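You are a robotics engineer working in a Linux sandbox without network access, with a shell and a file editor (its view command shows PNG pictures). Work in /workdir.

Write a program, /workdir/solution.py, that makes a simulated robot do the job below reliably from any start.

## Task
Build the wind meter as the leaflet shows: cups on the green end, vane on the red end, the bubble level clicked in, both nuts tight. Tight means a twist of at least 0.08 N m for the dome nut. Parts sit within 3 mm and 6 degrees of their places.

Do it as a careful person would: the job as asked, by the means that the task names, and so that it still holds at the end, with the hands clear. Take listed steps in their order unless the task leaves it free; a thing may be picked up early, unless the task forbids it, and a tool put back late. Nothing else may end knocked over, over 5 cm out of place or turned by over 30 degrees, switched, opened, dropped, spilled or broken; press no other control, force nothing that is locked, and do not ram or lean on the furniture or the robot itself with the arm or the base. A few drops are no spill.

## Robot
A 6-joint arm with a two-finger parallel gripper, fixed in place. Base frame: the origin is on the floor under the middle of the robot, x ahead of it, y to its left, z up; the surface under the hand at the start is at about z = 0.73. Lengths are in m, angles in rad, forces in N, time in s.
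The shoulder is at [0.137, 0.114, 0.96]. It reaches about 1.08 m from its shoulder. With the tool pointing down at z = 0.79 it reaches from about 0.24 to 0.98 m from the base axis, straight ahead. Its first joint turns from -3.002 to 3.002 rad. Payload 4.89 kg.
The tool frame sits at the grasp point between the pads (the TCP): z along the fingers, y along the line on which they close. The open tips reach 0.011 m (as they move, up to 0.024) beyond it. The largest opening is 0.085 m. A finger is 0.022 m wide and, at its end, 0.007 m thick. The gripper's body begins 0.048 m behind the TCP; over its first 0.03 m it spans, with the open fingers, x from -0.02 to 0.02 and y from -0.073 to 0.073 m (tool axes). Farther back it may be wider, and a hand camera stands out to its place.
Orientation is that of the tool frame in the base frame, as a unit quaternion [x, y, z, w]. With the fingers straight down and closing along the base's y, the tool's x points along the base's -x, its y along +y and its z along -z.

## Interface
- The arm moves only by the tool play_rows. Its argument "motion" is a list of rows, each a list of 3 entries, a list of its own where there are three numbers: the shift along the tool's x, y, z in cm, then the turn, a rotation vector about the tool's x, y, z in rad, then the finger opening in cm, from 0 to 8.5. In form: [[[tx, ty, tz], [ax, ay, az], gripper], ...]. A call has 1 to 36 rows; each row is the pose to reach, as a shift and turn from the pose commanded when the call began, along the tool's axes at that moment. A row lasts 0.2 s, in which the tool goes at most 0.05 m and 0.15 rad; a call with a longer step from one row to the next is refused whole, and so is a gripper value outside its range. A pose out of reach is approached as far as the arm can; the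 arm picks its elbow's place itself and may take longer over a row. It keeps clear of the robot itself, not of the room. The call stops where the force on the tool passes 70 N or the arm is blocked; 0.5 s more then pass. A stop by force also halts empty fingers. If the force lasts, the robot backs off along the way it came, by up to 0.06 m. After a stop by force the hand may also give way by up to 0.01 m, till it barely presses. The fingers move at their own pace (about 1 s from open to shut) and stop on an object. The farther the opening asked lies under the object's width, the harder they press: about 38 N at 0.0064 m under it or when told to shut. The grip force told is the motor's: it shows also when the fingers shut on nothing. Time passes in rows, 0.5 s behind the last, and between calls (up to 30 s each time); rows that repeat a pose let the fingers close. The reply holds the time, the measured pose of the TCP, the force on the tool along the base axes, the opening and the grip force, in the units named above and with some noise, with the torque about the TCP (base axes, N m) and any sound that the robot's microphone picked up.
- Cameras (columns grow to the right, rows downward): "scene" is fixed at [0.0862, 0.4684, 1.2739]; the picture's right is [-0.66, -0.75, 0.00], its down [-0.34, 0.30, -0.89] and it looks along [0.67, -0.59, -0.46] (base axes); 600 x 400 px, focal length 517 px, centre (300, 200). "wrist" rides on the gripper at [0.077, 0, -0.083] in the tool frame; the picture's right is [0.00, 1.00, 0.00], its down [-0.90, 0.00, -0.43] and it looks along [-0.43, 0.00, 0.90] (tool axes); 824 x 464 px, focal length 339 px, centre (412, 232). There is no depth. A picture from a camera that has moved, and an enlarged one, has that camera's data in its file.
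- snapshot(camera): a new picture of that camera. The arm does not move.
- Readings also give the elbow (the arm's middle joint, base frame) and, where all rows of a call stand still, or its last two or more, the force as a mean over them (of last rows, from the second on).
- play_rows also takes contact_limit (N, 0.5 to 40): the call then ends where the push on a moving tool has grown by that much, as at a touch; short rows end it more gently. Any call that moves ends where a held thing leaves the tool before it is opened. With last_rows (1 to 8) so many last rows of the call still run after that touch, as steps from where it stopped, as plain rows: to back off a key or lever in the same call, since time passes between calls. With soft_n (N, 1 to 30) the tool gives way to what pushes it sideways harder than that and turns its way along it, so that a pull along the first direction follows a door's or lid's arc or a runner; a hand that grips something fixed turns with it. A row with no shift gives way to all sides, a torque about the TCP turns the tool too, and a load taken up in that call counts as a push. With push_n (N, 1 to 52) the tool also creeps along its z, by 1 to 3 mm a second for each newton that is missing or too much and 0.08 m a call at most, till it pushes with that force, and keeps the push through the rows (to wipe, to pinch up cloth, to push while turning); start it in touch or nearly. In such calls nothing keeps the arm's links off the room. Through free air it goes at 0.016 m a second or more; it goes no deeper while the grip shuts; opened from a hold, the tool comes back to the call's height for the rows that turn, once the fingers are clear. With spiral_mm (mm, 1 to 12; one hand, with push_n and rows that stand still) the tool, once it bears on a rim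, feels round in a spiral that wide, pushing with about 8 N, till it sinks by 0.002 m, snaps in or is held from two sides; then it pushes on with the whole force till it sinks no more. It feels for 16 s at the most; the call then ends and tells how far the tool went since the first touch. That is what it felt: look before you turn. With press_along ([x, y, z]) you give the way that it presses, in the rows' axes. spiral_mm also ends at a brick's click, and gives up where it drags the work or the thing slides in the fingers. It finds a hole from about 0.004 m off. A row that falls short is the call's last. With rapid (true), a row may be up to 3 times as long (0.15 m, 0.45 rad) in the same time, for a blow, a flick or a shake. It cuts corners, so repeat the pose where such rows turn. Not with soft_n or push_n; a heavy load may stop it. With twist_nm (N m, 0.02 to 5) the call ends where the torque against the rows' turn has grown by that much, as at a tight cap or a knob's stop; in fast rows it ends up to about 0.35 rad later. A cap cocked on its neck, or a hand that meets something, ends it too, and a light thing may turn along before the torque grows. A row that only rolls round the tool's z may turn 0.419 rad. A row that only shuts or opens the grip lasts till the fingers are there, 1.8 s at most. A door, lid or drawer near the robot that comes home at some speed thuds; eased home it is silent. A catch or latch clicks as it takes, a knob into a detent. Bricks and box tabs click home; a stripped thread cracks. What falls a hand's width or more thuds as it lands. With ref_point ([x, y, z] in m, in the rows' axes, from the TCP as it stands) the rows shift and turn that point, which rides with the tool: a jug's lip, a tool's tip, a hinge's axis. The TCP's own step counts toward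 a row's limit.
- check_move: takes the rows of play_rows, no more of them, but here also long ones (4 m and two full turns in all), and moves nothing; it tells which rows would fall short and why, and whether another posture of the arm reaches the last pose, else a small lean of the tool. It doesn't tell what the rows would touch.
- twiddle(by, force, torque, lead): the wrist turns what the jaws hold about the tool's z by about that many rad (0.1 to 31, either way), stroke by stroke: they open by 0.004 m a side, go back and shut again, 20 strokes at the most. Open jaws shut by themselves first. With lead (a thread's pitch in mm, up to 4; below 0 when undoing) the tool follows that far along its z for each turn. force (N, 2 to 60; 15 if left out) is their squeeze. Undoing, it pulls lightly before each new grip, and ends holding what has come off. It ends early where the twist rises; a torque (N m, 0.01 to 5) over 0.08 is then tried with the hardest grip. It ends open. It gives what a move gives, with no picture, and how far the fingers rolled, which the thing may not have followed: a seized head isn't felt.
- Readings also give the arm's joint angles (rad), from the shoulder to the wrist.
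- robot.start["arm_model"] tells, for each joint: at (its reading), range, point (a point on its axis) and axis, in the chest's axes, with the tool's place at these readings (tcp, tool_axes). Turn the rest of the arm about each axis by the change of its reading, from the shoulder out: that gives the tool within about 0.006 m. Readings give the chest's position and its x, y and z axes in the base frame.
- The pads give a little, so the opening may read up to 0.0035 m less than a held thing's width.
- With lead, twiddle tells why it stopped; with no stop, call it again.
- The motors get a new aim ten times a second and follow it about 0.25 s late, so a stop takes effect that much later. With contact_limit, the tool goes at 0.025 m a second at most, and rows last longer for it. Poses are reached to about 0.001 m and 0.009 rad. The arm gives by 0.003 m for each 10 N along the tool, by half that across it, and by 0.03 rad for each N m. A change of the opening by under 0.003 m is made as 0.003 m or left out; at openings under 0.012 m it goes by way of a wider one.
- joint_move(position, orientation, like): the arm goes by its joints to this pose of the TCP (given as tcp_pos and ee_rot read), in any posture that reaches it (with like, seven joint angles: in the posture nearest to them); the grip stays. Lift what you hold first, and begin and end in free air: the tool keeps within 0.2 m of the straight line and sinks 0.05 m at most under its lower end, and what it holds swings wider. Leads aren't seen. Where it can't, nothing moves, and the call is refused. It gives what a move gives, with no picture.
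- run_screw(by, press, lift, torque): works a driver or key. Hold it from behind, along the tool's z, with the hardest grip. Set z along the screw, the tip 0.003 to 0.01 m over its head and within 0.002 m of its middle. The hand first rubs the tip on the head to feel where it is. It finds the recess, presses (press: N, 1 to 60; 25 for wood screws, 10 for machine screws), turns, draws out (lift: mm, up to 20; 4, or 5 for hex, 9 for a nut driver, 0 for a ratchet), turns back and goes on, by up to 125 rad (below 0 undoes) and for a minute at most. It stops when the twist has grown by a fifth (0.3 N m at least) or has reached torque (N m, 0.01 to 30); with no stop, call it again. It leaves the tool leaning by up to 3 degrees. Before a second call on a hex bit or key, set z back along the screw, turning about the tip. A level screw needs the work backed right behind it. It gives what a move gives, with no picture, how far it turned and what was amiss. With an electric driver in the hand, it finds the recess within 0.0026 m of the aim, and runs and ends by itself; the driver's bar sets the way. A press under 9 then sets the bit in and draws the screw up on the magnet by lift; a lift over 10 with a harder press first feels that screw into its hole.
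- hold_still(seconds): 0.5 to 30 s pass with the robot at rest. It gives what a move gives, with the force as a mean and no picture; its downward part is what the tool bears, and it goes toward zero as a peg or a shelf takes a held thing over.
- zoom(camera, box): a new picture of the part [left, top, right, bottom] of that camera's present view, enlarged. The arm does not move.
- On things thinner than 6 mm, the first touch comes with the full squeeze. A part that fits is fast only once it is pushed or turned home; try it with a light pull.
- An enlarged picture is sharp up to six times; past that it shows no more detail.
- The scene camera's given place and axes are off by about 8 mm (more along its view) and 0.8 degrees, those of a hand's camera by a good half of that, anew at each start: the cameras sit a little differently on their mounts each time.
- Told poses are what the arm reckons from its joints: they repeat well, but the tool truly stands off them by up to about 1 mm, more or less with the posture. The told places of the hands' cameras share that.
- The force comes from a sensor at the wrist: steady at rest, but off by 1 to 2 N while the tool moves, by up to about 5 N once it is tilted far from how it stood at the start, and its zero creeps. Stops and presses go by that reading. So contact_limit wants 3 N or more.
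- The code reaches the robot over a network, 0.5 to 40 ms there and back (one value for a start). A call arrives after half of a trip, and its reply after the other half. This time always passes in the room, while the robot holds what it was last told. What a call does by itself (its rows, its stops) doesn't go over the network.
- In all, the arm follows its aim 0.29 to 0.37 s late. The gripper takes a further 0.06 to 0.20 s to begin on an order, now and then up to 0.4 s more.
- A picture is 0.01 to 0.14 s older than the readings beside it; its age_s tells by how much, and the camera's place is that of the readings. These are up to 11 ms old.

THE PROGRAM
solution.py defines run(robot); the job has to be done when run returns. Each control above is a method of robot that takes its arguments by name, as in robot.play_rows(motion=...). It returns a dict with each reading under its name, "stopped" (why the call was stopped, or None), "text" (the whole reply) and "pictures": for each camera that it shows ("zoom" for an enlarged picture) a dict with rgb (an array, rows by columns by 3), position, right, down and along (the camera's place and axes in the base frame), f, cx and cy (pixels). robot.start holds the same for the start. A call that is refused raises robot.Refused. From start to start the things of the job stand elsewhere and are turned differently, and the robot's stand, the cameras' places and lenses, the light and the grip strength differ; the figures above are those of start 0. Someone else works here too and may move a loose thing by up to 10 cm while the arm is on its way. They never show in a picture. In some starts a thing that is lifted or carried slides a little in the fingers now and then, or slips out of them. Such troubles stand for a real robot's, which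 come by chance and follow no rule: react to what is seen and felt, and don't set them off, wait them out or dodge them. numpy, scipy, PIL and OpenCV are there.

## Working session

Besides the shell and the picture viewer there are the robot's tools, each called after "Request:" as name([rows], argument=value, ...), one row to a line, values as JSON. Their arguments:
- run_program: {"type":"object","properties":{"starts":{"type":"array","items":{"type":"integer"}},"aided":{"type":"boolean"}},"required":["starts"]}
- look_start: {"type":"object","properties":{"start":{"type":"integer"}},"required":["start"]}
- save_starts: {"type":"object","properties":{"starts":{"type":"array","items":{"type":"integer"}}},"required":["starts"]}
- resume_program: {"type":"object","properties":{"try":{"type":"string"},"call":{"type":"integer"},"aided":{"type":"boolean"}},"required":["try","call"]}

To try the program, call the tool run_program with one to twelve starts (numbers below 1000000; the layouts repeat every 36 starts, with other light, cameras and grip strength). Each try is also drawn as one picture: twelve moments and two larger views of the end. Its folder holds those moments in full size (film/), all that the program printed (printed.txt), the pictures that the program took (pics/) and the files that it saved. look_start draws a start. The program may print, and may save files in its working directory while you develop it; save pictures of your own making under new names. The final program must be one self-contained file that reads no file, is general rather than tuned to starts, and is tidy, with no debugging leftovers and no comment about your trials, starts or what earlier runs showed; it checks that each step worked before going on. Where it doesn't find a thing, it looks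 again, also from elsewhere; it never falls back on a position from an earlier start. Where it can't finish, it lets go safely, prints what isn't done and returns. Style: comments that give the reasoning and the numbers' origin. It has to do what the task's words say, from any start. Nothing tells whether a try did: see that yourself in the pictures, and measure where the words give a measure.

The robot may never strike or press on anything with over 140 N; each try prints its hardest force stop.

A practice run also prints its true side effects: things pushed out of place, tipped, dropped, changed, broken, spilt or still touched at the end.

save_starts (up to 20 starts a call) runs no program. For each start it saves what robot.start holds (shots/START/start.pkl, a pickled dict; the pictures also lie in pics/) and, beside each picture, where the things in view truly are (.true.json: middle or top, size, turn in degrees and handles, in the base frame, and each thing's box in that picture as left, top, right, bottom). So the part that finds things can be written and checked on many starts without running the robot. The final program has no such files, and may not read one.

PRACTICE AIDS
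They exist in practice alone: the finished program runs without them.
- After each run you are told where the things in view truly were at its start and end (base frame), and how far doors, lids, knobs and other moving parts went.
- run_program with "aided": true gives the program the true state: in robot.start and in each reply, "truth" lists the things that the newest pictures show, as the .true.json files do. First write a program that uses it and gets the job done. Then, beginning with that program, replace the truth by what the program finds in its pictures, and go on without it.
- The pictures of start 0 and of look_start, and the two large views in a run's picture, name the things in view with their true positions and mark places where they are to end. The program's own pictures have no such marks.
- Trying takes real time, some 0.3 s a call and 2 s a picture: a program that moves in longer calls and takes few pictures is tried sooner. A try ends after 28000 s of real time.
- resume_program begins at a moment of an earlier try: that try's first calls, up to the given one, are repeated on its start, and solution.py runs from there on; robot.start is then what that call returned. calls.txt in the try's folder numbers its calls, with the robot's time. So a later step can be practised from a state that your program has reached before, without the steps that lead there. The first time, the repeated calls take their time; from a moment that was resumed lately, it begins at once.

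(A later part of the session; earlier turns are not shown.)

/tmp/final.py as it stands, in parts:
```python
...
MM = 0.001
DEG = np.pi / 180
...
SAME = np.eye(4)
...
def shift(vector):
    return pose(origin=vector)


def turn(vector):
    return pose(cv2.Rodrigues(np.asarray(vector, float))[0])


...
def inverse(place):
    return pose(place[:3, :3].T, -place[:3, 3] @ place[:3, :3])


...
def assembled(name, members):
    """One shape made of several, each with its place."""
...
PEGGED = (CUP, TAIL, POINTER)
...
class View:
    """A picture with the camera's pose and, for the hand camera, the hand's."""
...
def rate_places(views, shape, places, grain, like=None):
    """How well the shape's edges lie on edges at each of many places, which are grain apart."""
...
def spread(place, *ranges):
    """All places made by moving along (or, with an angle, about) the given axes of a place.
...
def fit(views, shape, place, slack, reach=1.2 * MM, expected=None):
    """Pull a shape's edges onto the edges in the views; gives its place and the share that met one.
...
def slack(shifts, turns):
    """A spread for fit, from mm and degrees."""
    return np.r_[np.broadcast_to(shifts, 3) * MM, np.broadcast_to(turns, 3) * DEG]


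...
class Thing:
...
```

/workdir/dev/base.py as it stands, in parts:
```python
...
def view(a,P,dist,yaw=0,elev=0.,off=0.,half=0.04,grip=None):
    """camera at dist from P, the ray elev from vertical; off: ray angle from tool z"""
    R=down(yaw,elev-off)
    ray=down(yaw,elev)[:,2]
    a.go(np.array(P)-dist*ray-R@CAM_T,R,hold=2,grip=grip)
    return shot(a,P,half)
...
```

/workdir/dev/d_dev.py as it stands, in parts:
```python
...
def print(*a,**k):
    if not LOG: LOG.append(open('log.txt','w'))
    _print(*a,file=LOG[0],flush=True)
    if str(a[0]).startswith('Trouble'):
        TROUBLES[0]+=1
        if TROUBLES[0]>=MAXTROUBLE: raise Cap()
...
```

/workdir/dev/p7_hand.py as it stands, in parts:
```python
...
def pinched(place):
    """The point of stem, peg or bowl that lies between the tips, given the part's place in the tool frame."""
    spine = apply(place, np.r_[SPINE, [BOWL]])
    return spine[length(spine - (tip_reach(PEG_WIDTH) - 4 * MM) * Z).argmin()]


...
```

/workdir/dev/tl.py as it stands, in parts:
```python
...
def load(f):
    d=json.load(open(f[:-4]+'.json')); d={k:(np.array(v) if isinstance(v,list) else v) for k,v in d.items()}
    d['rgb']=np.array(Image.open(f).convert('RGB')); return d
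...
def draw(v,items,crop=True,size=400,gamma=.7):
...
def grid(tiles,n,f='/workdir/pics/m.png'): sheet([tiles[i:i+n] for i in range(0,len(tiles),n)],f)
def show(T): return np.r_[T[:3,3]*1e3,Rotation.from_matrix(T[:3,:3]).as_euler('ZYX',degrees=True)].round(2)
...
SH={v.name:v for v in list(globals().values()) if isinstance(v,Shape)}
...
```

View /tmp/m.png

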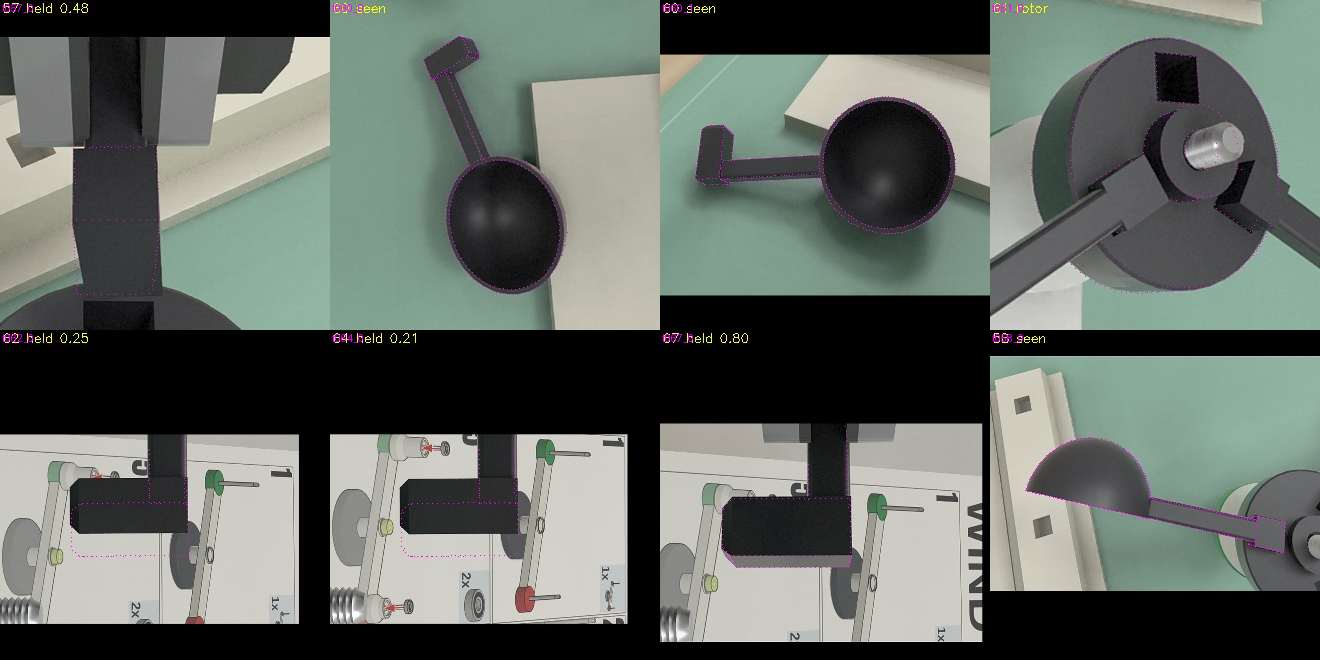

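```bash
cd /workdir/runs && for r in 028_* 029_* 030_*; do echo -n "$r: "; grep "in hand" $r/log.txt | sed -E 's/.*in hand ([0-9.]+) \[[^]]*\] ([0-9.]+) .* ([0-9.]+)$/\1\/\2/' | tr '\n' ' '; echo; done; cd /workdir/dev; cat p3_see.py | sed -n 60,199p; ls *.py | tr '\n' ' '
```

```text
028_start6: 0.93/0.9 0.92/0.95 0.87/0.92 0.75/0.77 0.74/0.77 0.96/0.96 0.67/0.68 0.44/0.55 0.96/0.96 0.6/0.65 0.46/0.51 0.74/0.74 0.48/0.71 0.72/0.72 0.49/0.56 0.38/0.51 0.51/0.92 0.87/0.9 0.84/0.81 0.93/0.85 0.9/0.9 0.77/0.79 0.88/0.89 0.89/0.92 
028_start8: 0.9/0.89 0.86/0.84 0.89/0.91 0.72/0.74 0.74/0.75 0.96/0.96 0.6/0.68 0.53/0.59 0.96/0.96 0.58/0.6 0.51/0.69 0.71/0.71 0.75/0.73 0.81/0.81 0.11/0.37 0.74/0.96 0.76/0.73 0.47/0.5 0.87/0.95 0.88/0.81 
029_start1: 0.88/0.9 0.9/0.9 0.89/0.91 0.79/0.79 0.73/0.75 0.97/0.97 0.6/0.66 0.57/0.58 0.97/0.97 0.64/0.7 0.64/0.66 0.62/0.55 0.65/0.63 0.7/0.69 0.45/0.78 0.75/0.78 0.66/0.67 0.86/0.87 0.87/0.86 0.86/0.88 
029_start16: 0.79/0.79 0.34/0.67 0.94/0.94 0.82/0.89 0.71/0.72 0.74/0.75 0.95/0.95 0.52/0.63 0.48/0.48 0.94/0.94 0.61/0.62 0.66/0.65 0.7/0.7 0.77/0.78 0.93/0.94 0.85/0.87 0.72/0.76 0.86/0.86 0.85/0.88 0.76/0.8 
029_start4: 0.81/0.8 0.76/0.93 0.88/0.88 0.72/0.73 0.77/0.76 0.95/0.95 0.65/0.67 0.52/0.6 0.96/0.96 0.64/0.65 0.74/0.74 
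029_start7: 0.83/0.83 0.95/0.95 0.94/0.94 
030_start10: 0.94/0.94 0.77/0.78 0.88/0.89 0.76/0.76 0.65/0.48 0.95/0.95 0.58/0.58 0.5/0.51 0.49/0.5 0.95/0.95 0.69/0.74 0.65/0.72 0.67/0.67 0.6/0.66 0.83/0.83 0.62/0.65 0.82/0.83 0.74/0.74 0.62/0.65 0.86/0.85 0.9/0.92 0.85/0.82 
030_start4: 0.91/0.92 0.89/0.95 0.88/0.89 0.74/0.75 0.76/0.77 0.96/0.96 0.64/0.66 0.54/0.57 0.96/0.96 0.6/0.6 0.57/0.58 0.63/0.63 0.74/0.75 0.75/0.93 0.63/0.74 0.74/0.76 0.87/0.88 0.88/0.82 0.85/0.85 
030_start7: 0.84/0.83 0.95/0.88 0.86/0.89 0.68/0.68 0.67/0.69 0.94/0.94 0.6/0.62 0.47/0.6 0.53/0.54 0.95/0.95 0.65/0.68 
030_start9: 0.95/0.95 0.94/0.94 0.86/0.89 0.79/0.79 0.74/0.74 0.96/0.96 0.67/0.7 0.65/0.69 0.93/0.93 0.66/0.66 0.58/0.59 0.56/0.56 0.73/0.72 0.48/0.59 0.25/0.3 0.21/0.23 0.8/0.81 0.56/0.57 0.77/0.87 0.89/0.85 
    def outline(self, shape, place, most=500):
        """The edges of a shape that this view shows, in the shape's frame."""
        spacing = max(5 * self.pixel_size(place[:3, 3]), shape.size / 120)
        points, ways = shape.edges(apply(inverse(place), self.eye), spacing)
        keep = np.flatnonzero(self.shows(apply(place, points)))
        # Lines that run toward the camera crowd together; one point for each spot is enough.
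        spots = np.round(self.project(apply(place, points[keep])) * self.pixel_size(place[:3, 3]) / (0.6 * spacing))
        keep = keep[np.sort(np.unique(spots, axis=0, return_index=True)[1])]
        keep = keep[np.linspace(0, len(keep) - 1, min(most, len(keep))).astype(int)]
        return points[keep], ways[keep]

    def steps_across(self, points, ways, reach):
        """Look reach pixels to both sides of each point; gives where the shade steps, and how much."""
        pixels = self.project(points)
        along = unit(self.project(points + 0.1 * MM * ways) - pixels)
        normal = np.c_[along[:, 1], -along[:, 0]]
        offsets = np.arange(-reach - 2, reach + 3.0)
        grid = (pixels[:, None, None] + offsets[:, None, None] * normal[:, None, None]
                + np.linspace(-3, 3, 5)[:, None] * along[:, None, None])
        shades = cv2.remap(self.shades, grid.reshape(len(points), -1, 2).astype(np.float32), None,
                           cv2.INTER_LINEAR, borderMode=cv2.BORDER_REPLICATE)
        shades = shades.reshape(len(points), len(offsets), 5, 3).mean(2)
        step = length(shades[:, 2:] - shades[:, :-2]) / np.sqrt(3)
        before, here, after = step[:, :-2], step[:, 1:-1], step[:, 2:]
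        peak = (here >= before) & (here > after)
        vertex = 0.5 * (before - after) / np.minimum(before - 2 * here + after, -1e-6)
        return pixels, normal, offsets[2:-2] + peak * vertex, peak * here

    def edge_maps(self, shrink):
        """For eight directions, how much each spot of the shrunk picture looks like such an edge."""
        small = cv2.resize(self.shades, None, fx=1 / shrink, fy=1 / shrink, interpolation=cv2.INTER_AREA)
        right, down = (cv2.Sobel(small, cv2.CV_32F, *d) / 4 for d in ((1, 0), (0, 1)))
        steps = np.array([length(down * np.cos(a) - right * np.sin(a)) / np.sqrt(3)
                          for a in np.arange(8) * np.pi / 8], np.float32)
        steps = np.maximum(steps - np.roll(steps, 4, 0), 0)
        return np.pad(steps / (steps + 3 * FAINT), ((0, 0), (1, 1), (1, 1)))


def rate_places(views, shape, places, grain, like=None):
    """How well the shape's edges lie on edges at each of many places, which are grain apart."""
    like = places[len(places) // 2] if like is None else like
    places = np.asarray(places)
    total = np.zeros(len(places))
    for view in views:
        points, ways = view.outline(shape, like, most=160)
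        if len(points) < 8:
            continue
        shrink = max(1.0, grain / view.pixel_size(like[:3, 3]))
        maps = view.edge_maps(shrink)
        for first in range(0, len(places), 2000):
            some = places[first:first + 2000]
            pixels, ahead = (view.project(p @ some[:, :3, :3].transpose(0, 2, 1) + some[:, None, :3, 3])
                             for p in (points, points + 0.1 * MM * ways))
            way = np.arctan2(*np.moveaxis(ahead - pixels, -1, 0)[::-1])
            cell = np.clip((pixels + 0.5) / shrink + 1, 0, np.array(maps.shape[:0:-1]) - 1).astype(int)
            found = maps[np.round(way * 8 / np.pi).astype(int) % 8, cell[..., 1], cell[..., 0]]
            total[first:first + 2000] += found.mean(1) / len(views)
    return total


def spread(place, *ranges):
    """All places made by moving along (or, with an angle, about) the given axes of a place.

    Each range is (move, axis, reach, step), move being shift or turn.
    """
    places = place[None]
    for move, axis, reach, step in ranges:
        count = round(reach / step)
        moves = np.array([move(axis * step * k) for k in range(-count, count + 1)])
        places = (places[:, None] @ moves[None]).reshape(-1, 4, 4)
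    return places


def fit(views, shape, place, slack, reach=1.2 * MM, expected=None):
    """Pull a shape's edges onto the edges in the views; gives its place and the share that met one.

    slack is the spread of the place about the expected one: three shifts and three turns in
    the shape's frame. Each edge point is drawn to all steps of shade near it, the nearer and
    stronger the more, and "near" narrows from round to round.
    """
    expected = place if expected is None else expected
    stiffness = np.diag(1 / np.square(slack))
    met = 0.0
    for near in (reach, reach / 2.5, reach / 5):
        seen = []
        for view in views:
            points, ways = view.outline(shape, place)
            if len(points) >= 8:
                pixel = view.pixel_size(place[:3, 3])
                pixels = int(np.clip(near / pixel, 3, 30))
                seen.append((view, points, pixel, pixels)
                            + view.steps_across(apply(place, points), ways @ place[:3, :3].T, pixels))
        if not seen:
            return place, 0.0
        for narrowing in np.geomspace(2, 5, 5):
            away = inverse(expected) @ place
            matrix, pull, shares = stiffness.copy(), -stiffness @ np.r_[away[:3, 3], turn_vector(away)], []
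            for view, points, pixel, pixels, start, normal, offset, step in seen:
                world = apply(place, points)
                now = view.project(world)
                miss = offset - ((now - start) * normal).sum(1)[:, None]
                strength = step ** 2 / (step ** 2 + FAINT ** 2)
                draw = strength * np.sqrt(step / FAINT) * np.exp(-0.5 * (miss / max(0.7, pixels / narrowing)) ** 2)
                drawn = draw.sum(1)
                slope = np.stack([((view.project(world + 0.01 * MM * axis) - now) * normal).sum(1)
                                  for axis in place[:3, :3].T], 1) / (0.01 * MM)
                slope = np.c_[slope, np.cross(points, slope)]
                # Errors of neighbouring points are alike, so a view counts as 30 readings,
                # each good to half a pixel or, where that is finer, to the model's 0.1 mm.
                weight = drawn / (drawn + 0.2) * 30 / len(points) / max(0.5, 0.1 * MM / pixel) ** 2
                matrix += (slope.T * weight) @ slope
                pull += (slope.T * weight) @ ((draw * miss).sum(1) / (drawn + 1e-9))
                shares.append((strength * (np.abs(miss) < max(1.0, 0.25 * MM / pixel))).max(1))
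            change = np.linalg.solve(matrix, pull)
            place = place @ shift(change[:3]) @ turn(change[3:])
            met = np.concatenate(shares).mean()
    return place, met


def search(views, shape, place, slack):
    """Like fit, from farther off: scatter places, keep the best and scatter anew round them."""
    dice, pivot = np.random.default_rng(0), shift(shape.middle)
    mean, scatter, best = np.zeros(6), np.diag(np.square(slack)), place
    for grain in np.geomspace(max(slack[:3].max() / 2, 0.5 * MM), 0.5 * MM, 7):
        steps = dice.multivariate_normal(mean, scatter, 2000)
        moves = np.tile(SAME, (len(steps), 1, 1))
        moves[:, :3, :3], moves[:, :3, 3] = Rotation.from_rotvec(steps[:, 3:]).as_matrix(), steps[:, :3]
        places = place @ pivot @ moves @ inverse(pivot)
        # Where the views leave a choice, the place nearest to the expected one wins.
        rates = rate_places(views, shape, places, grain, best) - 0.002 * np.square(steps / slack).sum(1)
        order = np.argsort(-rates)[:100]
        mean, scatter, best = steps[order].mean(0), 1.3 * np.cov(steps[order].T), places[order[0]]
    return fit(views, shape, best, slack, expected=place)


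def slack(shifts, turns):
    """A spread for fit, from mm and degrees."""
    return np.r_[np.broadcast_to(shifts, 3) * MM, np.broadcast_to(turns, 3) * DEG]


base.py d_dev.py e1.py e2.py e3.py e4.py e5.py e6.py e7.py e8.py ed.py mont.py p1_geo.py p2_kit.py p3_see.py p4_arm.py p5_find.py p6_bench.py p7_hand.py p8_job.py p9_run.py st.py t1.py t10.py t11.py t12.py t13.py t14.py t15.py t16.py t17.py t18.py t19.py t2.py t20.py t21.py t22.py t3.py t4.py t5.py t6.py t7.py t8.py t9.py tl.py vis0.py 
```

```bash
cd /workdir/dev; sed -n 140,319p p5_find.py; sed -n 280,296p p8_job.py
```

```text
        return self.maps[colour, height]

    def search(self, marks, count, yaws=(0.0,), apart=20 * MM, before=None):
        """The places where the marks fit best, each with a score of up to about 1.

        Colours that an earlier plan shows as well count for little.
        """
        heat = np.zeros((len(yaws),) + self.cells.shape[:2], np.float32)
        for layer, yaw in zip(heat, yaws):
            for weight, colour, height, spots in marks:
                cells = np.round(spots @ turn(yaw * Z)[:2, :2].T * MM / self.CELL).astype(int)
                half = np.abs(cells).max(0)
                kernel = np.zeros(2 * half[::-1] + 1, np.float32)
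                np.add.at(kernel, tuple((cells + half).T[::-1]), weight / len(cells))
                likeness = self.map(colour, height) - (0.75 * before.map(colour, height) if before else 0)
                layer += cv2.filter2D(likeness, -1, kernel, borderType=cv2.BORDER_CONSTANT)
        best, found = heat.max(0), []
        for _ in range(count):
            cell = np.unravel_index(best.argmax(), best.shape)
            yaw = yaws[heat[:, cell[0], cell[1]].argmax()]
            found.append((best[cell], self.place @ shift(self.cells[cell]) @ turn(yaw * Z)))
            best[length(self.cells - self.cells[cell]) < apart] = -1
        return found


def locate(views, shape, place, reach, turns=0.0, rise=0.1):
    """Find an upright thing within reach and turns of a place, and within rise mm of its height."""
    grain = max(min(reach / 5, (shape.high - shape.low)[:2].max() / 16), 0.5 * MM)
    places = spread(place, (shift, X, reach, grain), (shift, Y, reach, grain),
                    (turn, Z, turns, min(2 * grain / shape.size, 6 * DEG)))
    place = places[rate_places(views, shape, places, grain).argmax()]
    return fit(views, shape, place, slack([3, 3, rise], [0.01, 0.01, 3 if turns else 0.01]), max(1.2 * MM, grain))


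SURE = 0.45     # false finds hardly ever score more


class Thing:
    def __init__(self, shape, place, score=1.0):
        self.shape, self.place = shape, place
        self.score = score      # how sure it is that the thing is there

    @property
    def points(self):
        return apply(self.place, self.shape.skin)

    @property
    def middle(self):
        return apply(self.place, self.shape.middle)

    def overlaps(self, other):
        """Whether a good part of it lies over or under another thing that is not its rack."""
        if self.shape in PEGGED and other.shape in (CUP_RACK, VANE_RACK):
            return False
        points = other.points
        gaps = cKDTree(points[points[:, 2] < MAT_TOP + 0.1, :2]).query(self.points[:, :2])[0]
        return np.mean(gaps < 3 * MM) > 0.6


def settled(shape, place):
    """A turned part, moved to rest on z = 0 with the middle of its bulk over the origin."""
    return shift([*-apply(place, BULK.get(shape, shape.middle))[:2], -apply(place, shape.skin)[:, 2].min()]) @ place


def lying(shape, roll, propped=0.0):
    """A part with a peg as it lies on both its ends. The peg's end may be propped on something higher."""
    place = turn(roll * X)
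    for _ in range(3):
        heights = apply(place, shape.skin)[:, 2]
        peg_end, far_end = heights[shape.skin[:, 0] < 5 * MM].min(), heights[shape.skin[:, 0] > 30 * MM].min()
        place = turn((far_end + propped - peg_end) / BULK[shape][0] * Y) @ place
    return settled(shape, place)


def attitudes_of(shape, props=(0, -12, 11, 22)):
    """The ways in which a part may come to rest. Racks and the foot prop it by up to 22 mm."""
    if shape in PEGGED:
        return [lying(shape, roll * DEG, propped * MM) for propped in props for roll in range(10, 360, 20)]
    return [settled(shape, turn(tilt * DEG * Y)) for tilt in (0, 90, 180, 30, 150)]


ALL_ROUND = np.arange(0, 360, 5) * DEG
STEM_HEIGHT = 26.5 * MM     # of a part that stands in its rack
ORIGIN_HEIGHT = {BEARING: 11 * MM, TAIL: STEM_HEIGHT, POINTER: STEM_HEIGHT, LEAFLET: TABLE_TOP - MAT_TOP}
CUP_ATTITUDES = attitudes_of(CUP, [0]) + [shift(STEM_HEIGHT * Z - BOWL)]


def best_of(rated):
    return max(rated, key=lambda entry: entry[1])


def likely_places(view, shape, attitudes, spot, reach, turns):
    """For each attitude the likeliest place within reach and turns of a level spot, the best first."""
    grain, sectors = min(reach / 4, shape.size / 14), int(turns / (25 * DEG)) + 1
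    near = spread(SAME, (shift, X, reach, grain), (shift, Y, reach, grain), (turn, Z, turns / sectors, 1.7 * grain / shape.size))

    def best_at(yaw, attitude):
        places = spot @ turn(yaw * Z) @ near @ attitude
        rates = rate_places([view], shape, places, grain)
        return places[rates.argmax()], rates.max()

    yaws = np.linspace(-turns, turns, 2 * sectors + 1)[1::2]
    rated = [best_of(best_at(yaw, attitude) for yaw in yaws) for attitude in attitudes]
    return [place for place, _ in sorted(rated, key=lambda entry: -entry[1])]


def locate_anyhow(views, shape, spot, turns):
    """Find a part that may lie in any way near a spot. The first view looks down on it."""
    turning = [12, 8, 4] if shape in PEGGED else [8, 8, 6 if shape in HUBS else 0.01]
    likely = likely_places(views[0], shape, attitudes_of(shape), spot, 14 * MM, turns)[:6]
    place, met = best_of(search(views, shape, place, slack(5, turning)) for place in likely)
    if shape is BEARING and place[2, 2] < 0:    # both its faces are alike
        place = place @ shift(6 * MM * Z) @ turn(np.pi * X)
    if shape not in PEGGED and place[2, 2] > np.cos(5 * DEG):
        place = shift(place[:3, 3]) @ turn(heading(place[:3, 0]) * Z)
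    return place, met


def proposals(plan, shape, count, known):
    """Things of one shape that the plan may show where nothing known stands, each with a score."""
    is_round = shape.size < 0.08 and shape is not POINTER
    if shape is CUP:
        found = sorted((f for marks in CUP_MARKS for f in plan.search(marks, count + 3, ALL_ROUND)), key=lambda f: -f[0])
        found = [f for k, f in enumerate(found) if all(length(f[1][:3, 3] - g[1][:3, 3]) > 15 * MM for g in found[:k])]
    elif shape is LEAFLET:
        found = plan.search(MARKS[shape], 1, np.arange(-8, 8.1) * DEG)
    else:
        found = plan.search(MARKS[shape], count + (10 if is_round else 2), (0.0,) if is_round else ALL_ROUND)
    turns = {CUP_HUB: 60 * DEG, VANE_HUB: np.pi}.get(shape, 0.0 if is_round else 4 * DEG)
    result = []
    for score, place in found:
        thing = Thing(shape, place @ (CUP_ATTITUDES[4] if shape is CUP else shift(ORIGIN_HEIGHT.get(shape, 0) * Z)))
        if score < max(0.15, 0.4 * found[0][0]) or any(thing.overlaps(other) for other in known):
            continue
        # The two views that look most nearly down on it each have their own say.
        views = sorted((v for v in plan.views if v.shows(thing.middle)), key=lambda v: unit(thing.middle - v.eye)[2])[:2]
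        if shape is LEAFLET:
            fits = [(thing.place, 1.0)]
        elif shape is CUP:
            fits = [best_of(fit([view], CUP, likely, slack(3, [12, 6, 6]), 3 * MM)
                            for likely in likely_places(view, CUP, CUP_ATTITUDES, place, 6 * MM, 8 * DEG)[:3])
                    for view in views[:1]]
        else:
            fits = [locate([view], shape, thing.place, 6 * MM, turns) for view in views]
        if fits:
            result.append(Thing(shape, fits[0][0], min(1, score + 0.2) * np.mean([met for _, met in fits])))
    return result


def take_stock(plan, shapes, known, refuted=()):
    """Find the listed things, as far as the plan shows them. The surest claims to a place win."""
    claims = [claim for shape in dict.fromkeys(shapes) for claim in proposals(plan, shape, shapes.count(shape), known)
              if not any(other.shape is shape and length(other.middle - claim.middle) < 8 * MM for other in refuted)]
    wanted, found = list(shapes), []
    for thing in sorted(claims, key=lambda claim: -claim.score):
        if thing.score > 0.28 and thing.shape in wanted and not any(thing.overlaps(o) or o.overlaps(thing) for o in found):
            wanted.remove(thing.shape)
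            found.append(thing)
    take_stock.claims = claims    #DEV
    return found


def calibrate(sightings, noise):
    """The camera's correction that makes the lines of sight to fixed points meet.

    sightings holds, for each point, pairs of a view and where that view alone sees the point.
    """
    def misses(values):
        correction = shift(values[:3]) @ turn(values[3:6])
        result = [values[:3] / (5 * MM, 5 * MM, 12 * MM), values[3:6] / 0.01]     # as far as a mount may be off
        for point, seen in zip(values[6:].reshape(-1, 3), sightings):
            result.append([(point[2] - seen[0][1][2]) / MM])
            result += [np.cross(unit(apply(inverse(view.camera), found)),
                                apply(inverse(view.told @ correction), point)) / noise for view, found in seen]
        return np.concatenate(result)

    guess = np.concatenate([np.zeros(6)] + [seen[0][1] for seen in sightings])
    values = least_squares(misses, guess, x_scale=MM).x
    values = least_squares(misses, values, x_scale=MM, loss="soft_l1", f_scale=2).x
    return shift(values[:3]) @ turn(values[3:6]), noise * np.sqrt(np.mean(misses(values)[6:] ** 2))
        """Take the load off: rise while the cross arm springs back, then follow it if its foot has slid."""
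        arm = self.arm
        for _ in range(7):
            arm.move(aim, step=5 * MM, rest=2)
            load = arm.force - arm.zero
            print("      eased", load, arm.place[:3, 3] / MM, arm.width)    #DEV
            if load[2] > 2.5:
                aim = raised(aim, (load[2] - 1) / STIFFNESS)
            elif length(load[:2]) > 2:
                aim = shift(load * (1, 1, 0) / (1.4 * STIFFNESS)) @ aim
            else:
                return

    def tips_over(self, top, clear):
        """Bring the shut fingertips clear above top, whose y is the line to close on. Gives the hand on it."""
        arm = self.arm
        hands = [top @ pads_on(0, yaw, 0, 0, 0) for yaw in (0, np.pi)]
```

```bash
cd /workdir/dev; cat tl.py; sed -n 1,58p p3_see.py; ls ../runs/030_start9/held_*; cat t22.py | head -40
```

```text
import glob,json,pickle,time,sys,os
from PIL import Image
for f in sorted(glob.glob("/workdir/dev/p[1-8]*.py")): exec(compile(open(f).read(),f,'exec'))
np.set_printoptions(precision=4, suppress=True, linewidth=200)
def load(f):
    d=json.load(open(f[:-4]+'.json')); d={k:(np.array(v) if isinstance(v,list) else v) for k,v in d.items()}
    d['rgb']=np.array(Image.open(f).convert('RGB')); return d
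COR0=shift(np.array([-2.9213,-0.7908,-0.7435])*MM)@turn(np.array([-13.6588,3.9999,10.2507])*MM)
def zooms(run): return sorted(glob.glob(f'/workdir/runs/{run}/pics/*zoom.png'))
def draw(v,items,crop=True,size=400,gamma=.7):
    im=(255*(v.rgb/255.)**gamma).astype(np.uint8).copy(); allp=[]
    for sh,T in items:
        uv=v.project(apply(T,v.outline(sh,T,900)[0])); allp.append(uv)
    uv=np.concatenate(allp)
    if len(uv)==0: return np.zeros((size,size,3),np.uint8)
    lo,hi=uv.min(0),uv.max(0); c=(lo+hi)/2; h=(hi-lo).max()/2*1.12+5; k=size/2/h
    M=np.array([[-k,0,size/2+k*c[0]],[0,-k,size/2+k*c[1]]]); im=cv2.warpAffine(im,M,(size,size),flags=cv2.INTER_CUBIC)
    for p in uv@M[:,:2].T+M[:,2]:
        x,y=np.round(p).astype(int)
        if 0<=x<size-1 and 0<=y<size-1: im[y:y+1+(size>380),x:x+1+(size>380)]=(255,0,255)
    return im
def sheet(rows,f='/workdir/pics/m.png'):
    R=[np.hstack([np.pad(i,((0,max(j.shape[0] for j in r)-i.shape[0]),(0,4),(0,0))) for i in r]) for r in rows]
    Image.fromarray(np.vstack([np.pad(r,((0,4),(0,max(j.shape[1] for j in R)-r.shape[1]),(0,0))) for r in R])).save(f)
def grid(tiles,n,f='/workdir/pics/m.png'): sheet([tiles[i:i+n] for i in range(0,len(tiles),n)],f)
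def show(T): return np.r_[T[:3,3]*1e3,Rotation.from_matrix(T[:3,:3]).as_euler('ZYX',degrees=True)].round(2)
def sharp(vs,sh,T,sig=.2*MM):
    s=[]
    for v in vs:
        P,W=v.outline(sh,T,700)
        if len(P)<8: continue
        px=v.pixel_size(T[:3,3]); _,_,off,st=v.steps_across(apply(T,P),W@T[:3,:3].T,8)
        s.append((st**2/(st**2+FAINT**2)*np.exp(-.5*(off/max(.8,sig/px))**2)).max(1).mean())
    return np.mean(s)
def tune(make,dims,sets,sl,steps=(.5,.25,.12)):
    dims=dict(dims); Ts=[T for vs,T in sets]
    def ev(d,refit):
        sh=make(**d); tot=0; out=[]
        for (vs,_),T in zip(sets,Ts):
            if refit: T,_=fit(vs,sh,T,sl,reach=.6*MM)
            out.append(T); tot+=sharp(vs,sh,T)
        return tot/len(sets),out
    for st in steps:
        best,Ts=ev(dims,True)
        for k in dims:
            for sg in (1,-1):
                while True:
                    d=dict(dims);d[k]+=sg*st; s,t=ev(d,REFIT)
                    if s>best+1e-4: best,dims,Ts=s,d,t
                    else: break
    print(make(**dims).name,round(best,3),{k:round(v,2) for k,v in dims.items()},[show(T) for T in Ts][:2]); return dims,Ts
REFIT=True
at=lambda x,y,z=.738,a=0: shift([x,y,z])@turn(a*DEG*Z)
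class R_: pass
def start_of(s): return pickle.load(open(f'/workdir/shots/{s}/start.pkl','rb'))
def truth(s):
    out={}
    for c in ('scene','wrist'):
        for t in json.load(open(f'/workdir/shots/{s}/pics/000_{c}.true.json'))['things']: out[(t['name'],tuple(t['centre']))]=t
    return list(out.values())
def mount_of(s):
    st=start_of(s); return inverse(pose(Rotation.from_quat(st['ee_rot']).as_matrix(),st['tcp_pos']))@told_camera(st['pictures']['wrist'])
def view_of(f,s,cor=SAME,op=.085): d=load(f); return View(d,cor,told_camera(d)@inverse(mount_of(s%36 if not os.path.exists(f'/workdir/shots/{s}') else s)),op)
def overview(s): return [view_of(f,s) for f in zooms(f'007_start{s}')[:6]]
SS=(1,3,4,5,6,7,8,9,12,16)
SH={v.name:v for v in list(globals().values()) if isinstance(v,Shape)}
def over(v,items,scale=1):
    im=v.rgb.copy()
    for sh,T in items:
        for x,y in v.project(apply(T,v.outline(sh,T,900)[0])).round().astype(int):
            if 0<=x<im.shape[1] and 0<=y<im.shape[0]: im[y,x]=(255,0,255)
    return cv2.resize(im[::-1,::-1],None,fx=scale,fy=scale,interpolation=cv2.INTER_AREA)
def cor_of(run,s):
    """recompute the calibration of a run from its pictures"""
    import re
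    l=[x for x in open(f'/workdir/runs/{run}/log.txt') if x.strip().startswith('calibration [')][0]
    a=np.array(re.findall(r'-?\d+\.?\d*',l),float)
    return shift(a[:3]*MM)@pose(Rotation.from_euler('ZYX',a[3:6],degrees=True).as_matrix())

# ----------------------------------------------------------------------------------------
# Pictures, and fitting shapes to their edges
# ----------------------------------------------------------------------------------------

FAINT = 5.0     # a step in shade of this size counts as half an edge; the grain stays under it


def told_camera(picture):
    axes = np.array([picture["right"], picture["down"], picture["along"]]).T
    return pose(Rotation.from_matrix(axes).as_matrix(), picture["position"])


class View:
    """A picture with the camera's pose and, for the hand camera, the hand's."""

    def __init__(self, picture, correction=SAME, hand=None, opening=0.0):
        self.rgb = np.asarray(picture["rgb"])
        self.told = told_camera(picture)
        self.camera = self.told @ correction
        self.hand, self.opening = hand, opening
        self.covers = []    # things that may hide a piece of what is looked at
        self.focal = picture["f"]
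        self.centre = np.array([picture["cx"], picture["cy"]]) - 0.5
        self.size = np.array(self.rgb.shape[1::-1])
        # The square root spreads the dark shades, where the black parts have their edges.
        self.shades = cv2.GaussianBlur(16 * np.sqrt(self.rgb.astype(np.float32) + 6), (0, 0), 0.8)

    @property
    def eye(self):
        return self.camera[:3, 3]

    def project(self, points):
        local = apply(inverse(self.camera), points)
        return self.centre + self.focal * local[..., :2] / np.maximum(local[..., 2:], 1e-3)

    def on_plane(self, pixels, height):
        slopes = (np.asarray(pixels, float) - self.centre) / self.focal
        rays = np.concatenate([slopes, np.ones_like(slopes[..., :1])], -1) @ self.camera[:3, :3].T
        return self.eye + rays * (height - self.eye[2]) / np.minimum(rays[..., 2:], -1e-6)

    def pixel_size(self, point):
        return length(point - self.eye) / self.focal

    def shows(self, points):
        """Which points lie in the frame and not behind the hand or a cover."""
        pixels = self.project(points)
        shown = ((pixels > 4) & (pixels < self.size - 5)).all(-1)
        if self.hand is not None:
            low, high = hand_boxes(self.opening)[:, :9]
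            eye, ends = apply(inverse(self.hand), self.eye), apply(inverse(self.hand), points)
            ray = (ends - eye)[..., None, :] + 1e-9
            first, second = (low - 0.5 * MM - eye) / ray, (high + 0.5 * MM - eye) / ray
            enters, leaves = np.minimum(first, second).max(-1), np.maximum(first, second).min(-1)
            shown &= ~((enters < leaves) & (enters < 1) & (leaves > 0)).any(-1)
        for thing in self.covers:
            line = points[..., None, :] + np.arange(4)[:, None] * 5 * MM * unit(self.eye - points)[..., None, :]
            shown &= ~thing.shape.holds(apply(inverse(thing.place), line)).any(-1)
        return shown
../runs/030_start9/held_0038.pkl
../runs/030_start9/held_0049.pkl
../runs/030_start9/held_0070.pkl
../runs/030_start9/held_0075.pkl
../runs/030_start9/held_0093.pkl
../runs/030_start9/held_0098.pkl
../runs/030_start9/held_0117.pkl
../runs/030_start9/held_0122.pkl
../runs/030_start9/held_0140.pkl
../runs/030_start9/held_0145.pkl
../runs/030_start9/held_0163.pkl
../runs/030_start9/held_0168.pkl
../runs/030_start9/held_0189.pkl
../runs/030_start9/held_0194.pkl
../runs/030_start9/held_0251.pkl
../runs/030_start9/held_0264.pkl
../runs/030_start9/held_0269.pkl
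../runs/030_start9/held_0290.pkl
../runs/030_start9/held_0295.pkl
../runs/030_start9/held_0366.pkl
../runs/030_start9/held_0381.pkl
../runs/030_start9/held_0386.pkl
../runs/030_start9/held_0411.pkl
../runs/030_start9/held_0418.pkl
../runs/030_start9/held_0435.pkl
../runs/030_start9/held_0442.pkl
../runs/030_start9/held_0470.pkl
../runs/030_start9/held_0479.pkl
../runs/030_start9/held_0536.pkl
../runs/030_start9/held_0633.pkl
../runs/030_start9/held_0643.pkl
../runs/030_start9/held_0663.pkl
../runs/030_start9/held_0671.pkl
../runs/030_start9/held_0689.pkl
../runs/030_start9/held_0696.pkl
../runs/030_start9/held_0743.pkl
../runs/030_start9/held_0766.pkl
../runs/030_start9/held_0771.pkl
exec(open('/workdir/dev/tl.py').read())
for s in map(int,sys.argv[1:]):
    vs=overview(s); mat=find_mat(vs); mc=np.median(np.concatenate([v.rgb[greenish(v.rgb)] for v in vs]),0)
    plan=Plan(vs,mat,MAT_HALF+.11,mc); tr=[t for t in truth(s) if 'cross' in t['name']][0]
    T=plan.search(MARKS[CROSS_ARM],1,ALL_ROUND)[0][1]; S=[[],[],[]]; ms=[]; t0=time.time()
    for v in vs:
        if v.shows(apply(T,CROSS_ARM.skin)).mean()>.35:
            P=locate([v],CROSS_ARM,T,20*MM,4*DEG)[0]
            P,met=best_of(search([v],CROSS_ARM,shift(far*unit(P[:3,3]-v.eye))@P,slack([4,4,6],[.6,.6,1])) for far in np.array([-14,0,14])*MM); ms.append((round(float(met),2),round(float(P[2,3]*1e3-738))))
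            for k,p in enumerate(apply(P,[(-.115,0,.05),(0,0,.05),(.115,0,.05)])):
                if met>.35 and v.shows(p): S[k].append((v,v.on_plane(v.project(p),.788)))
    cor,res=calibrate([x for x in S if x],.5*MM)
    for v in vs: v.camera=v.told@cor
    P,met=locate([v for v in vs if v.shows(apply(T,CROSS_ARM.skin)).mean()>.35],CROSS_ARM,T,20*MM,4*DEG)
    print('==',s,ms,show(cor),round(res*1e3,2),round(met,2),(P[:2,3]-tr['centre'][:2])*1e3,round(time.time()-t0))
```

```bash
cd /workdir/dev; cat > t23.py <<'E'
exec(open('/workdir/dev/tl.py').read())
def held(f):
    d=pickle.load(open(f,'rb')); rgb=cv2.imdecode(d['png'],1); T=d['told']
    v=View(dict(rgb=rgb,position=T[:3,3],right=T[:3,0],down=T[:3,1],along=T[:3,2],f=d['focal'],cx=d['centre'][0]+.5,cy=d['centre'][1]+.5),SAME,d['hand'],d['opening']); v.camera=d['camera']
    return v,Thing(SH[d['name']],d['place']),d['down'],d['kind']
def check(view,part,down):
    pivot = pinched(part.place) if part.shape in PEGGED else part.middle
    frame = shift(pivot) @ turn(np.cross(Z, down))
    shape, frame = assembled("held", [(part.shape, inverse(frame) @ part.place)]), view.hand @ frame
    stayed, met = fit([view], shape, frame, slack([0.03, 0.3, 0.3], [0.02, 0.2, 0.02]))
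    out=[(stayed,met)]
    for way in (Z,X):
        places = spread(stayed, (shift, way, 6 * MM, 0.4 * MM), (turn, Y, 16 * DEG, 2 * DEG))
        moved = places[rate_places([view], shape, places, 0.4 * MM).argmax()]
        out.append(fit([view], shape, moved, slack(0.05+np.abs(way)+.05*Y, [0.02, 1.5, 0.02]), 0.8 * MM))
    return shape,frame,out
if __name__=='__main__':
  tiles=[]
  for f in sorted(glob.glob('/workdir/runs/02[89]*/held_*.pkl')+glob.glob('/workdir/runs/030*/held_*.pkl')):
    v,part,down,kind=held(f)
    if part.shape not in PEGGED: continue
    shape,frame,out=check(v,part,down)
    if out[0][1]<.62:
        print(f[14:],kind[:5],part.shape.name,'side' if abs(part.place[2,2])<.5 else 'top ',*['%.2f %s |'%(m,show(inverse(frame)@T)[[0,2,4]].round(1)) for T,m in out])
        if out[0][1]<.47: tiles+=[draw(v,[(shape,T)],size=210) for T,m in out]
  grid(tiles,6,'/tmp/m.png')
E
python t23.py
```

```text
028_start6/held_0454.pkl stand wind cup side 0.52 [0.  0.1 0. ] | 0.66 [ 0.   3.2 -1.5] | 0.53 [ 1.7  0.1 -8. ] |
028_start6/held_0457.pkl carri wind cup side 0.48 [0.  0.1 0. ] | 0.70 [-0.   3.9 -1.8] | 0.64 [ 1.1  0.1 -5.4] |
028_start6/held_0474.pkl stand wind cup side 0.51 [ 0.   0.3 -0. ] | 0.54 [-0.   0.5  0.7] | 0.66 [0.7 0.3 3.8] |
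028_start6/held_0522.pkl stand wind cup side 0.42 [-0. -0. -0.] | 0.55 [-0.  -1.9 -6.6] | 0.60 [-1.1 -0.  -0.6] |
028_start6/held_0531.pkl carri wind cup side 0.49 [0.  0.1 0. ] | 0.55 [-0.  -2.3 -5.7] | 0.78 [-0.8  0.1  3. ] |
028_start6/held_0551.pkl stand wind cup top  0.36 [-0.   0.3 -0.1] | 0.43 [-0.1 -4.8 -5.3] | 0.48 [ 2.   0.3 -5.1] |
028_start6/held_0554.pkl carri wind cup top  0.38 [-0.   0.3 -0.2] | 0.51 [-0.   1.8 -0.8] | 0.50 [ 0.4  0.3 -2.5] |
028_start6/held_0578.pkl stand wind cup side 0.36 [0. 0. 0.] | 0.73 [ 0.  -4.6  0.4] | 0.77 [-0.  0.  7.] |
028_start6/held_0587.pkl carri wind cup side 0.51 [ 0. -0.  0.] | 0.93 [ 0.  -0.8  6.9] | 0.84 [ 0.  -0.   6.8] |
028_start6/held_0776.pkl stand vane tail top  0.44 [ 0.  0. -0.] | 0.59 [  0.1  -6.4 -18.1] | 0.37 [-2.   0.  -8.8] |
028_start6/held_0801.pkl stand vane pointer top  0.40 [-0.  -0.4  0. ] | 0.64 [ -0.1  -5.9 -18.5] | 0.40 [-5.8 -0.4 16.4] |
028_start8/held_0038.pkl stand vane tail top  0.57 [ 0.   0.2 -0. ] | 0.66 [  0.2  -5.9 -16.8] | 0.60 [ -3.2   0.2 -16. ] |
028_start8/held_0063.pkl stand vane pointer top  0.55 [ 0.   0.3 -0.1] | 0.69 [ -0.2  -5.1 -17.8] | 0.59 [ -3.2   0.3 -17.2] |
028_start8/held_0481.pkl stand wind cup side 0.59 [0.  0.1 0. ] | 0.63 [0.  2.  7.3] | 0.61 [0.6 0.1 3.2] |
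028_start8/held_0510.pkl stand wind cup top  0.13 [-0.   0.1 -0.1] | 0.46 [-0.   5.3 -0.2] | 0.40 [ 2.4  0.1 -9.2] |
028_start8/held_0513.pkl carri wind cup top  0.11 [-0.   0.1 -0.1] | 0.37 [-0.   4.4 -0.6] | 0.40 [ 1.4  0.1 -8.2] |
028_start8/held_0537.pkl stand wind cup side 0.58 [-0.  -0.6  0. ] | 0.84 [-0.  -2.3 -0.6] | 0.71 [-0.6 -0.6  0.2] |
028_start8/held_0625.pkl stand vane pointer top  0.38 [ 0.  -0.1  0. ] | 0.43 [-0.  -2.3 -3.2] | 0.36 [ 0.1 -0.1  0.3] |
028_start8/held_0632.pkl carri vane pointer top  0.47 [-0.  -0.1  0. ] | 0.50 [-0.  -1.2 -1.5] | 0.46 [-0.  -0.1  0.5] |
029_start1/held_0486.pkl stand wind cup side 0.57 [0.  0.4 0. ] | 0.56 [0.  0.5 0.3] | 0.66 [0.7 0.4 3.6] |
029_start1/held_0528.pkl stand wind cup side 0.38 [-0.  -0.1 -0. ] | 0.76 [-0.1 -3.4 -3.1] | 0.81 [-0.5 -0.1  4.7] |
029_start1/held_0538.pkl carri wind cup side 0.45 [ 0.  -0.1  0. ] | 0.78 [-0.1 -2.7 -3.3] | 0.79 [-0.7 -0.1  0.3] |
029_start1/held_0604.pkl stand vane tail top  0.55 [-0.  -0.1 -0. ] | 0.68 [  0.3  -6.4 -16.4] | 0.60 [ -3.   -0.2 -15.8] |
029_start1/held_0629.pkl stand vane pointer top  0.50 [ 0.   0.5 -0.1] | 0.70 [ -0.1  -4.7 -17.4] | 0.49 [-5.3  0.4 16.4] |
029_start16/held_0449.pkl stand wind cup top  0.50 [ 0. -0.  0.] | 0.76 [  0.1  -6.2 -17.1] | 0.49 [-5.2 -0.   5.6] |
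029_start16/held_0516.pkl stand wind cup side 0.58 [ 0.   0.1 -0. ] | 0.69 [0.  0.7 2.5] | 0.72 [0.7 0.1 3.6] |
029_start16/held_0547.pkl stand vane tail top  0.43 [-0.  -0.2  0. ] | 0.62 [  0.3  -7.1 -18.5] | 0.43 [ 3.8 -0.3 13. ] |
029_start16/held_0572.pkl stand vane pointer top  0.43 [-0.  -0.5  0.1] | 0.64 [  0.1  -6.5 -18.4] | 0.42 [-5.9 -0.6 12.6] |
030_start10/held_0495.pkl stand wind cup top  0.53 [ 0.  0. -0.] | 0.70 [ -0.1  -5.6 -16. ] | 0.61 [-4.3 -0.1 16.7] |
030_start10/held_0502.pkl carri wind cup top  0.60 [ 0.  0. -0.] | 0.66 [ 0.  -0.3  2.3] | 0.65 [-0.2  0.   4. ] |
030_start10/held_0553.pkl carri wind cup top  0.62 [-0.  -0.1  0.4] | 0.65 [-0.  -0.1  0.6] | 0.65 [-0.2 -0.1  0.7] |
030_start10/held_0608.pkl stand vane tail top  0.52 [-0.  -0.3  0.1] | 0.62 [  0.   -6.5 -17.6] | 0.49 [-1.3 -0.3 -5.2] |
030_start10/held_0635.pkl stand vane pointer top  0.46 [ 0.   0.1 -0. ] | 0.72 [  0.   -5.7 -18.4] | 0.41 [-5.6  0.1  1.8] |
030_start4/held_0445.pkl stand wind cup side 0.54 [-0.  -0.4  0. ] | 0.66 [0.  0.4 3.9] | 0.69 [ 0.6 -0.4  3.5] |
030_start4/held_0488.pkl stand wind cup side 0.50 [-0.  -0.2  0. ] | 0.50 [-0.1  1.4  8.1] | 0.53 [ 0.5 -0.2  8.7] |
030_start4/held_0531.pkl stand wind cup side 0.55 [-0.  -0.1  0. ] | 0.75 [-0.  -0.5  1.2] | 0.76 [-0.1 -0.1  2.6] |
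030_start4/held_0562.pkl stand vane tail top  0.48 [-0.  -0.5  0.1] | 0.64 [  0.3  -7.2 -17.7] | 0.51 [ -3.4  -0.5 -17. ] |
030_start4/held_0587.pkl stand vane pointer top  0.48 [ 0.   0.3 -0.1] | 0.68 [  0.2  -5.6 -18.3] | 0.57 [ -3.1   0.2 -17.7] |
030_start9/held_0411.pkl stand wind cup top  0.54 [ 0.   0.3 -0.1] | 0.72 [  0.1  -6.  -16.2] | 0.57 [-4.3  0.2 15.2] |
030_start9/held_0435.pkl stand wind cup top  0.46 [ 0.   0.4 -0.1] | 0.76 [ -0.   -5.  -16.7] | 0.51 [-4.7  0.4 -0.2] |
030_start9/held_0442.pkl carri wind cup top  0.48 [ 0.   0.1 -0. ] | 0.59 [  0.3  -3.8 -13.1] | 0.46 [-1.9  0.1 -1.4] |
030_start9/held_0470.pkl stand wind cup side 0.56 [-0.  -0.8  0.1] | 0.59 [-0.1 -0.9  0.6] | 0.66 [-0.1 -0.8  1.1] |
030_start9/held_0479.pkl carri wind cup side 0.25 [ 0. -0. -0.] | 0.31 [ 0.  -0.6 -1.1] | 0.70 [-3.8 -0.   1.1] |
030_start9/held_0536.pkl carri wind cup side 0.21 [ 0.  0. -0.] | 0.24 [0.  1.2 2.6] | 0.73 [-3.7  0.   1.2] |
030_start9/held_0633.pkl stand wind cup side 0.54 [ 0.  -0.1  0. ] | 0.63 [0.  0.  2.3] | 0.61 [ 0.5 -0.1  4.6] |
030_start9/held_0663.pkl stand vane tail top  0.44 [-0.  -0.6  0.1] | 0.67 [  0.1  -6.9 -17.1] | 0.54 [ -3.3  -0.6 -16.2] |
030_start9/held_0671.pkl carri vane tail top  0.56 [-0.  -0.4  0. ] | 0.57 [-0.  -0.5  0.8] | 0.58 [-0.1 -0.4  1. ] |
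030_start9/held_0689.pkl stand vane pointer top  0.44 [-0.  -0.9  0.1] | 0.65 [  0.1  -6.8 -17.8] | 0.41 [-4.7 -0.9 -9.7] |
```

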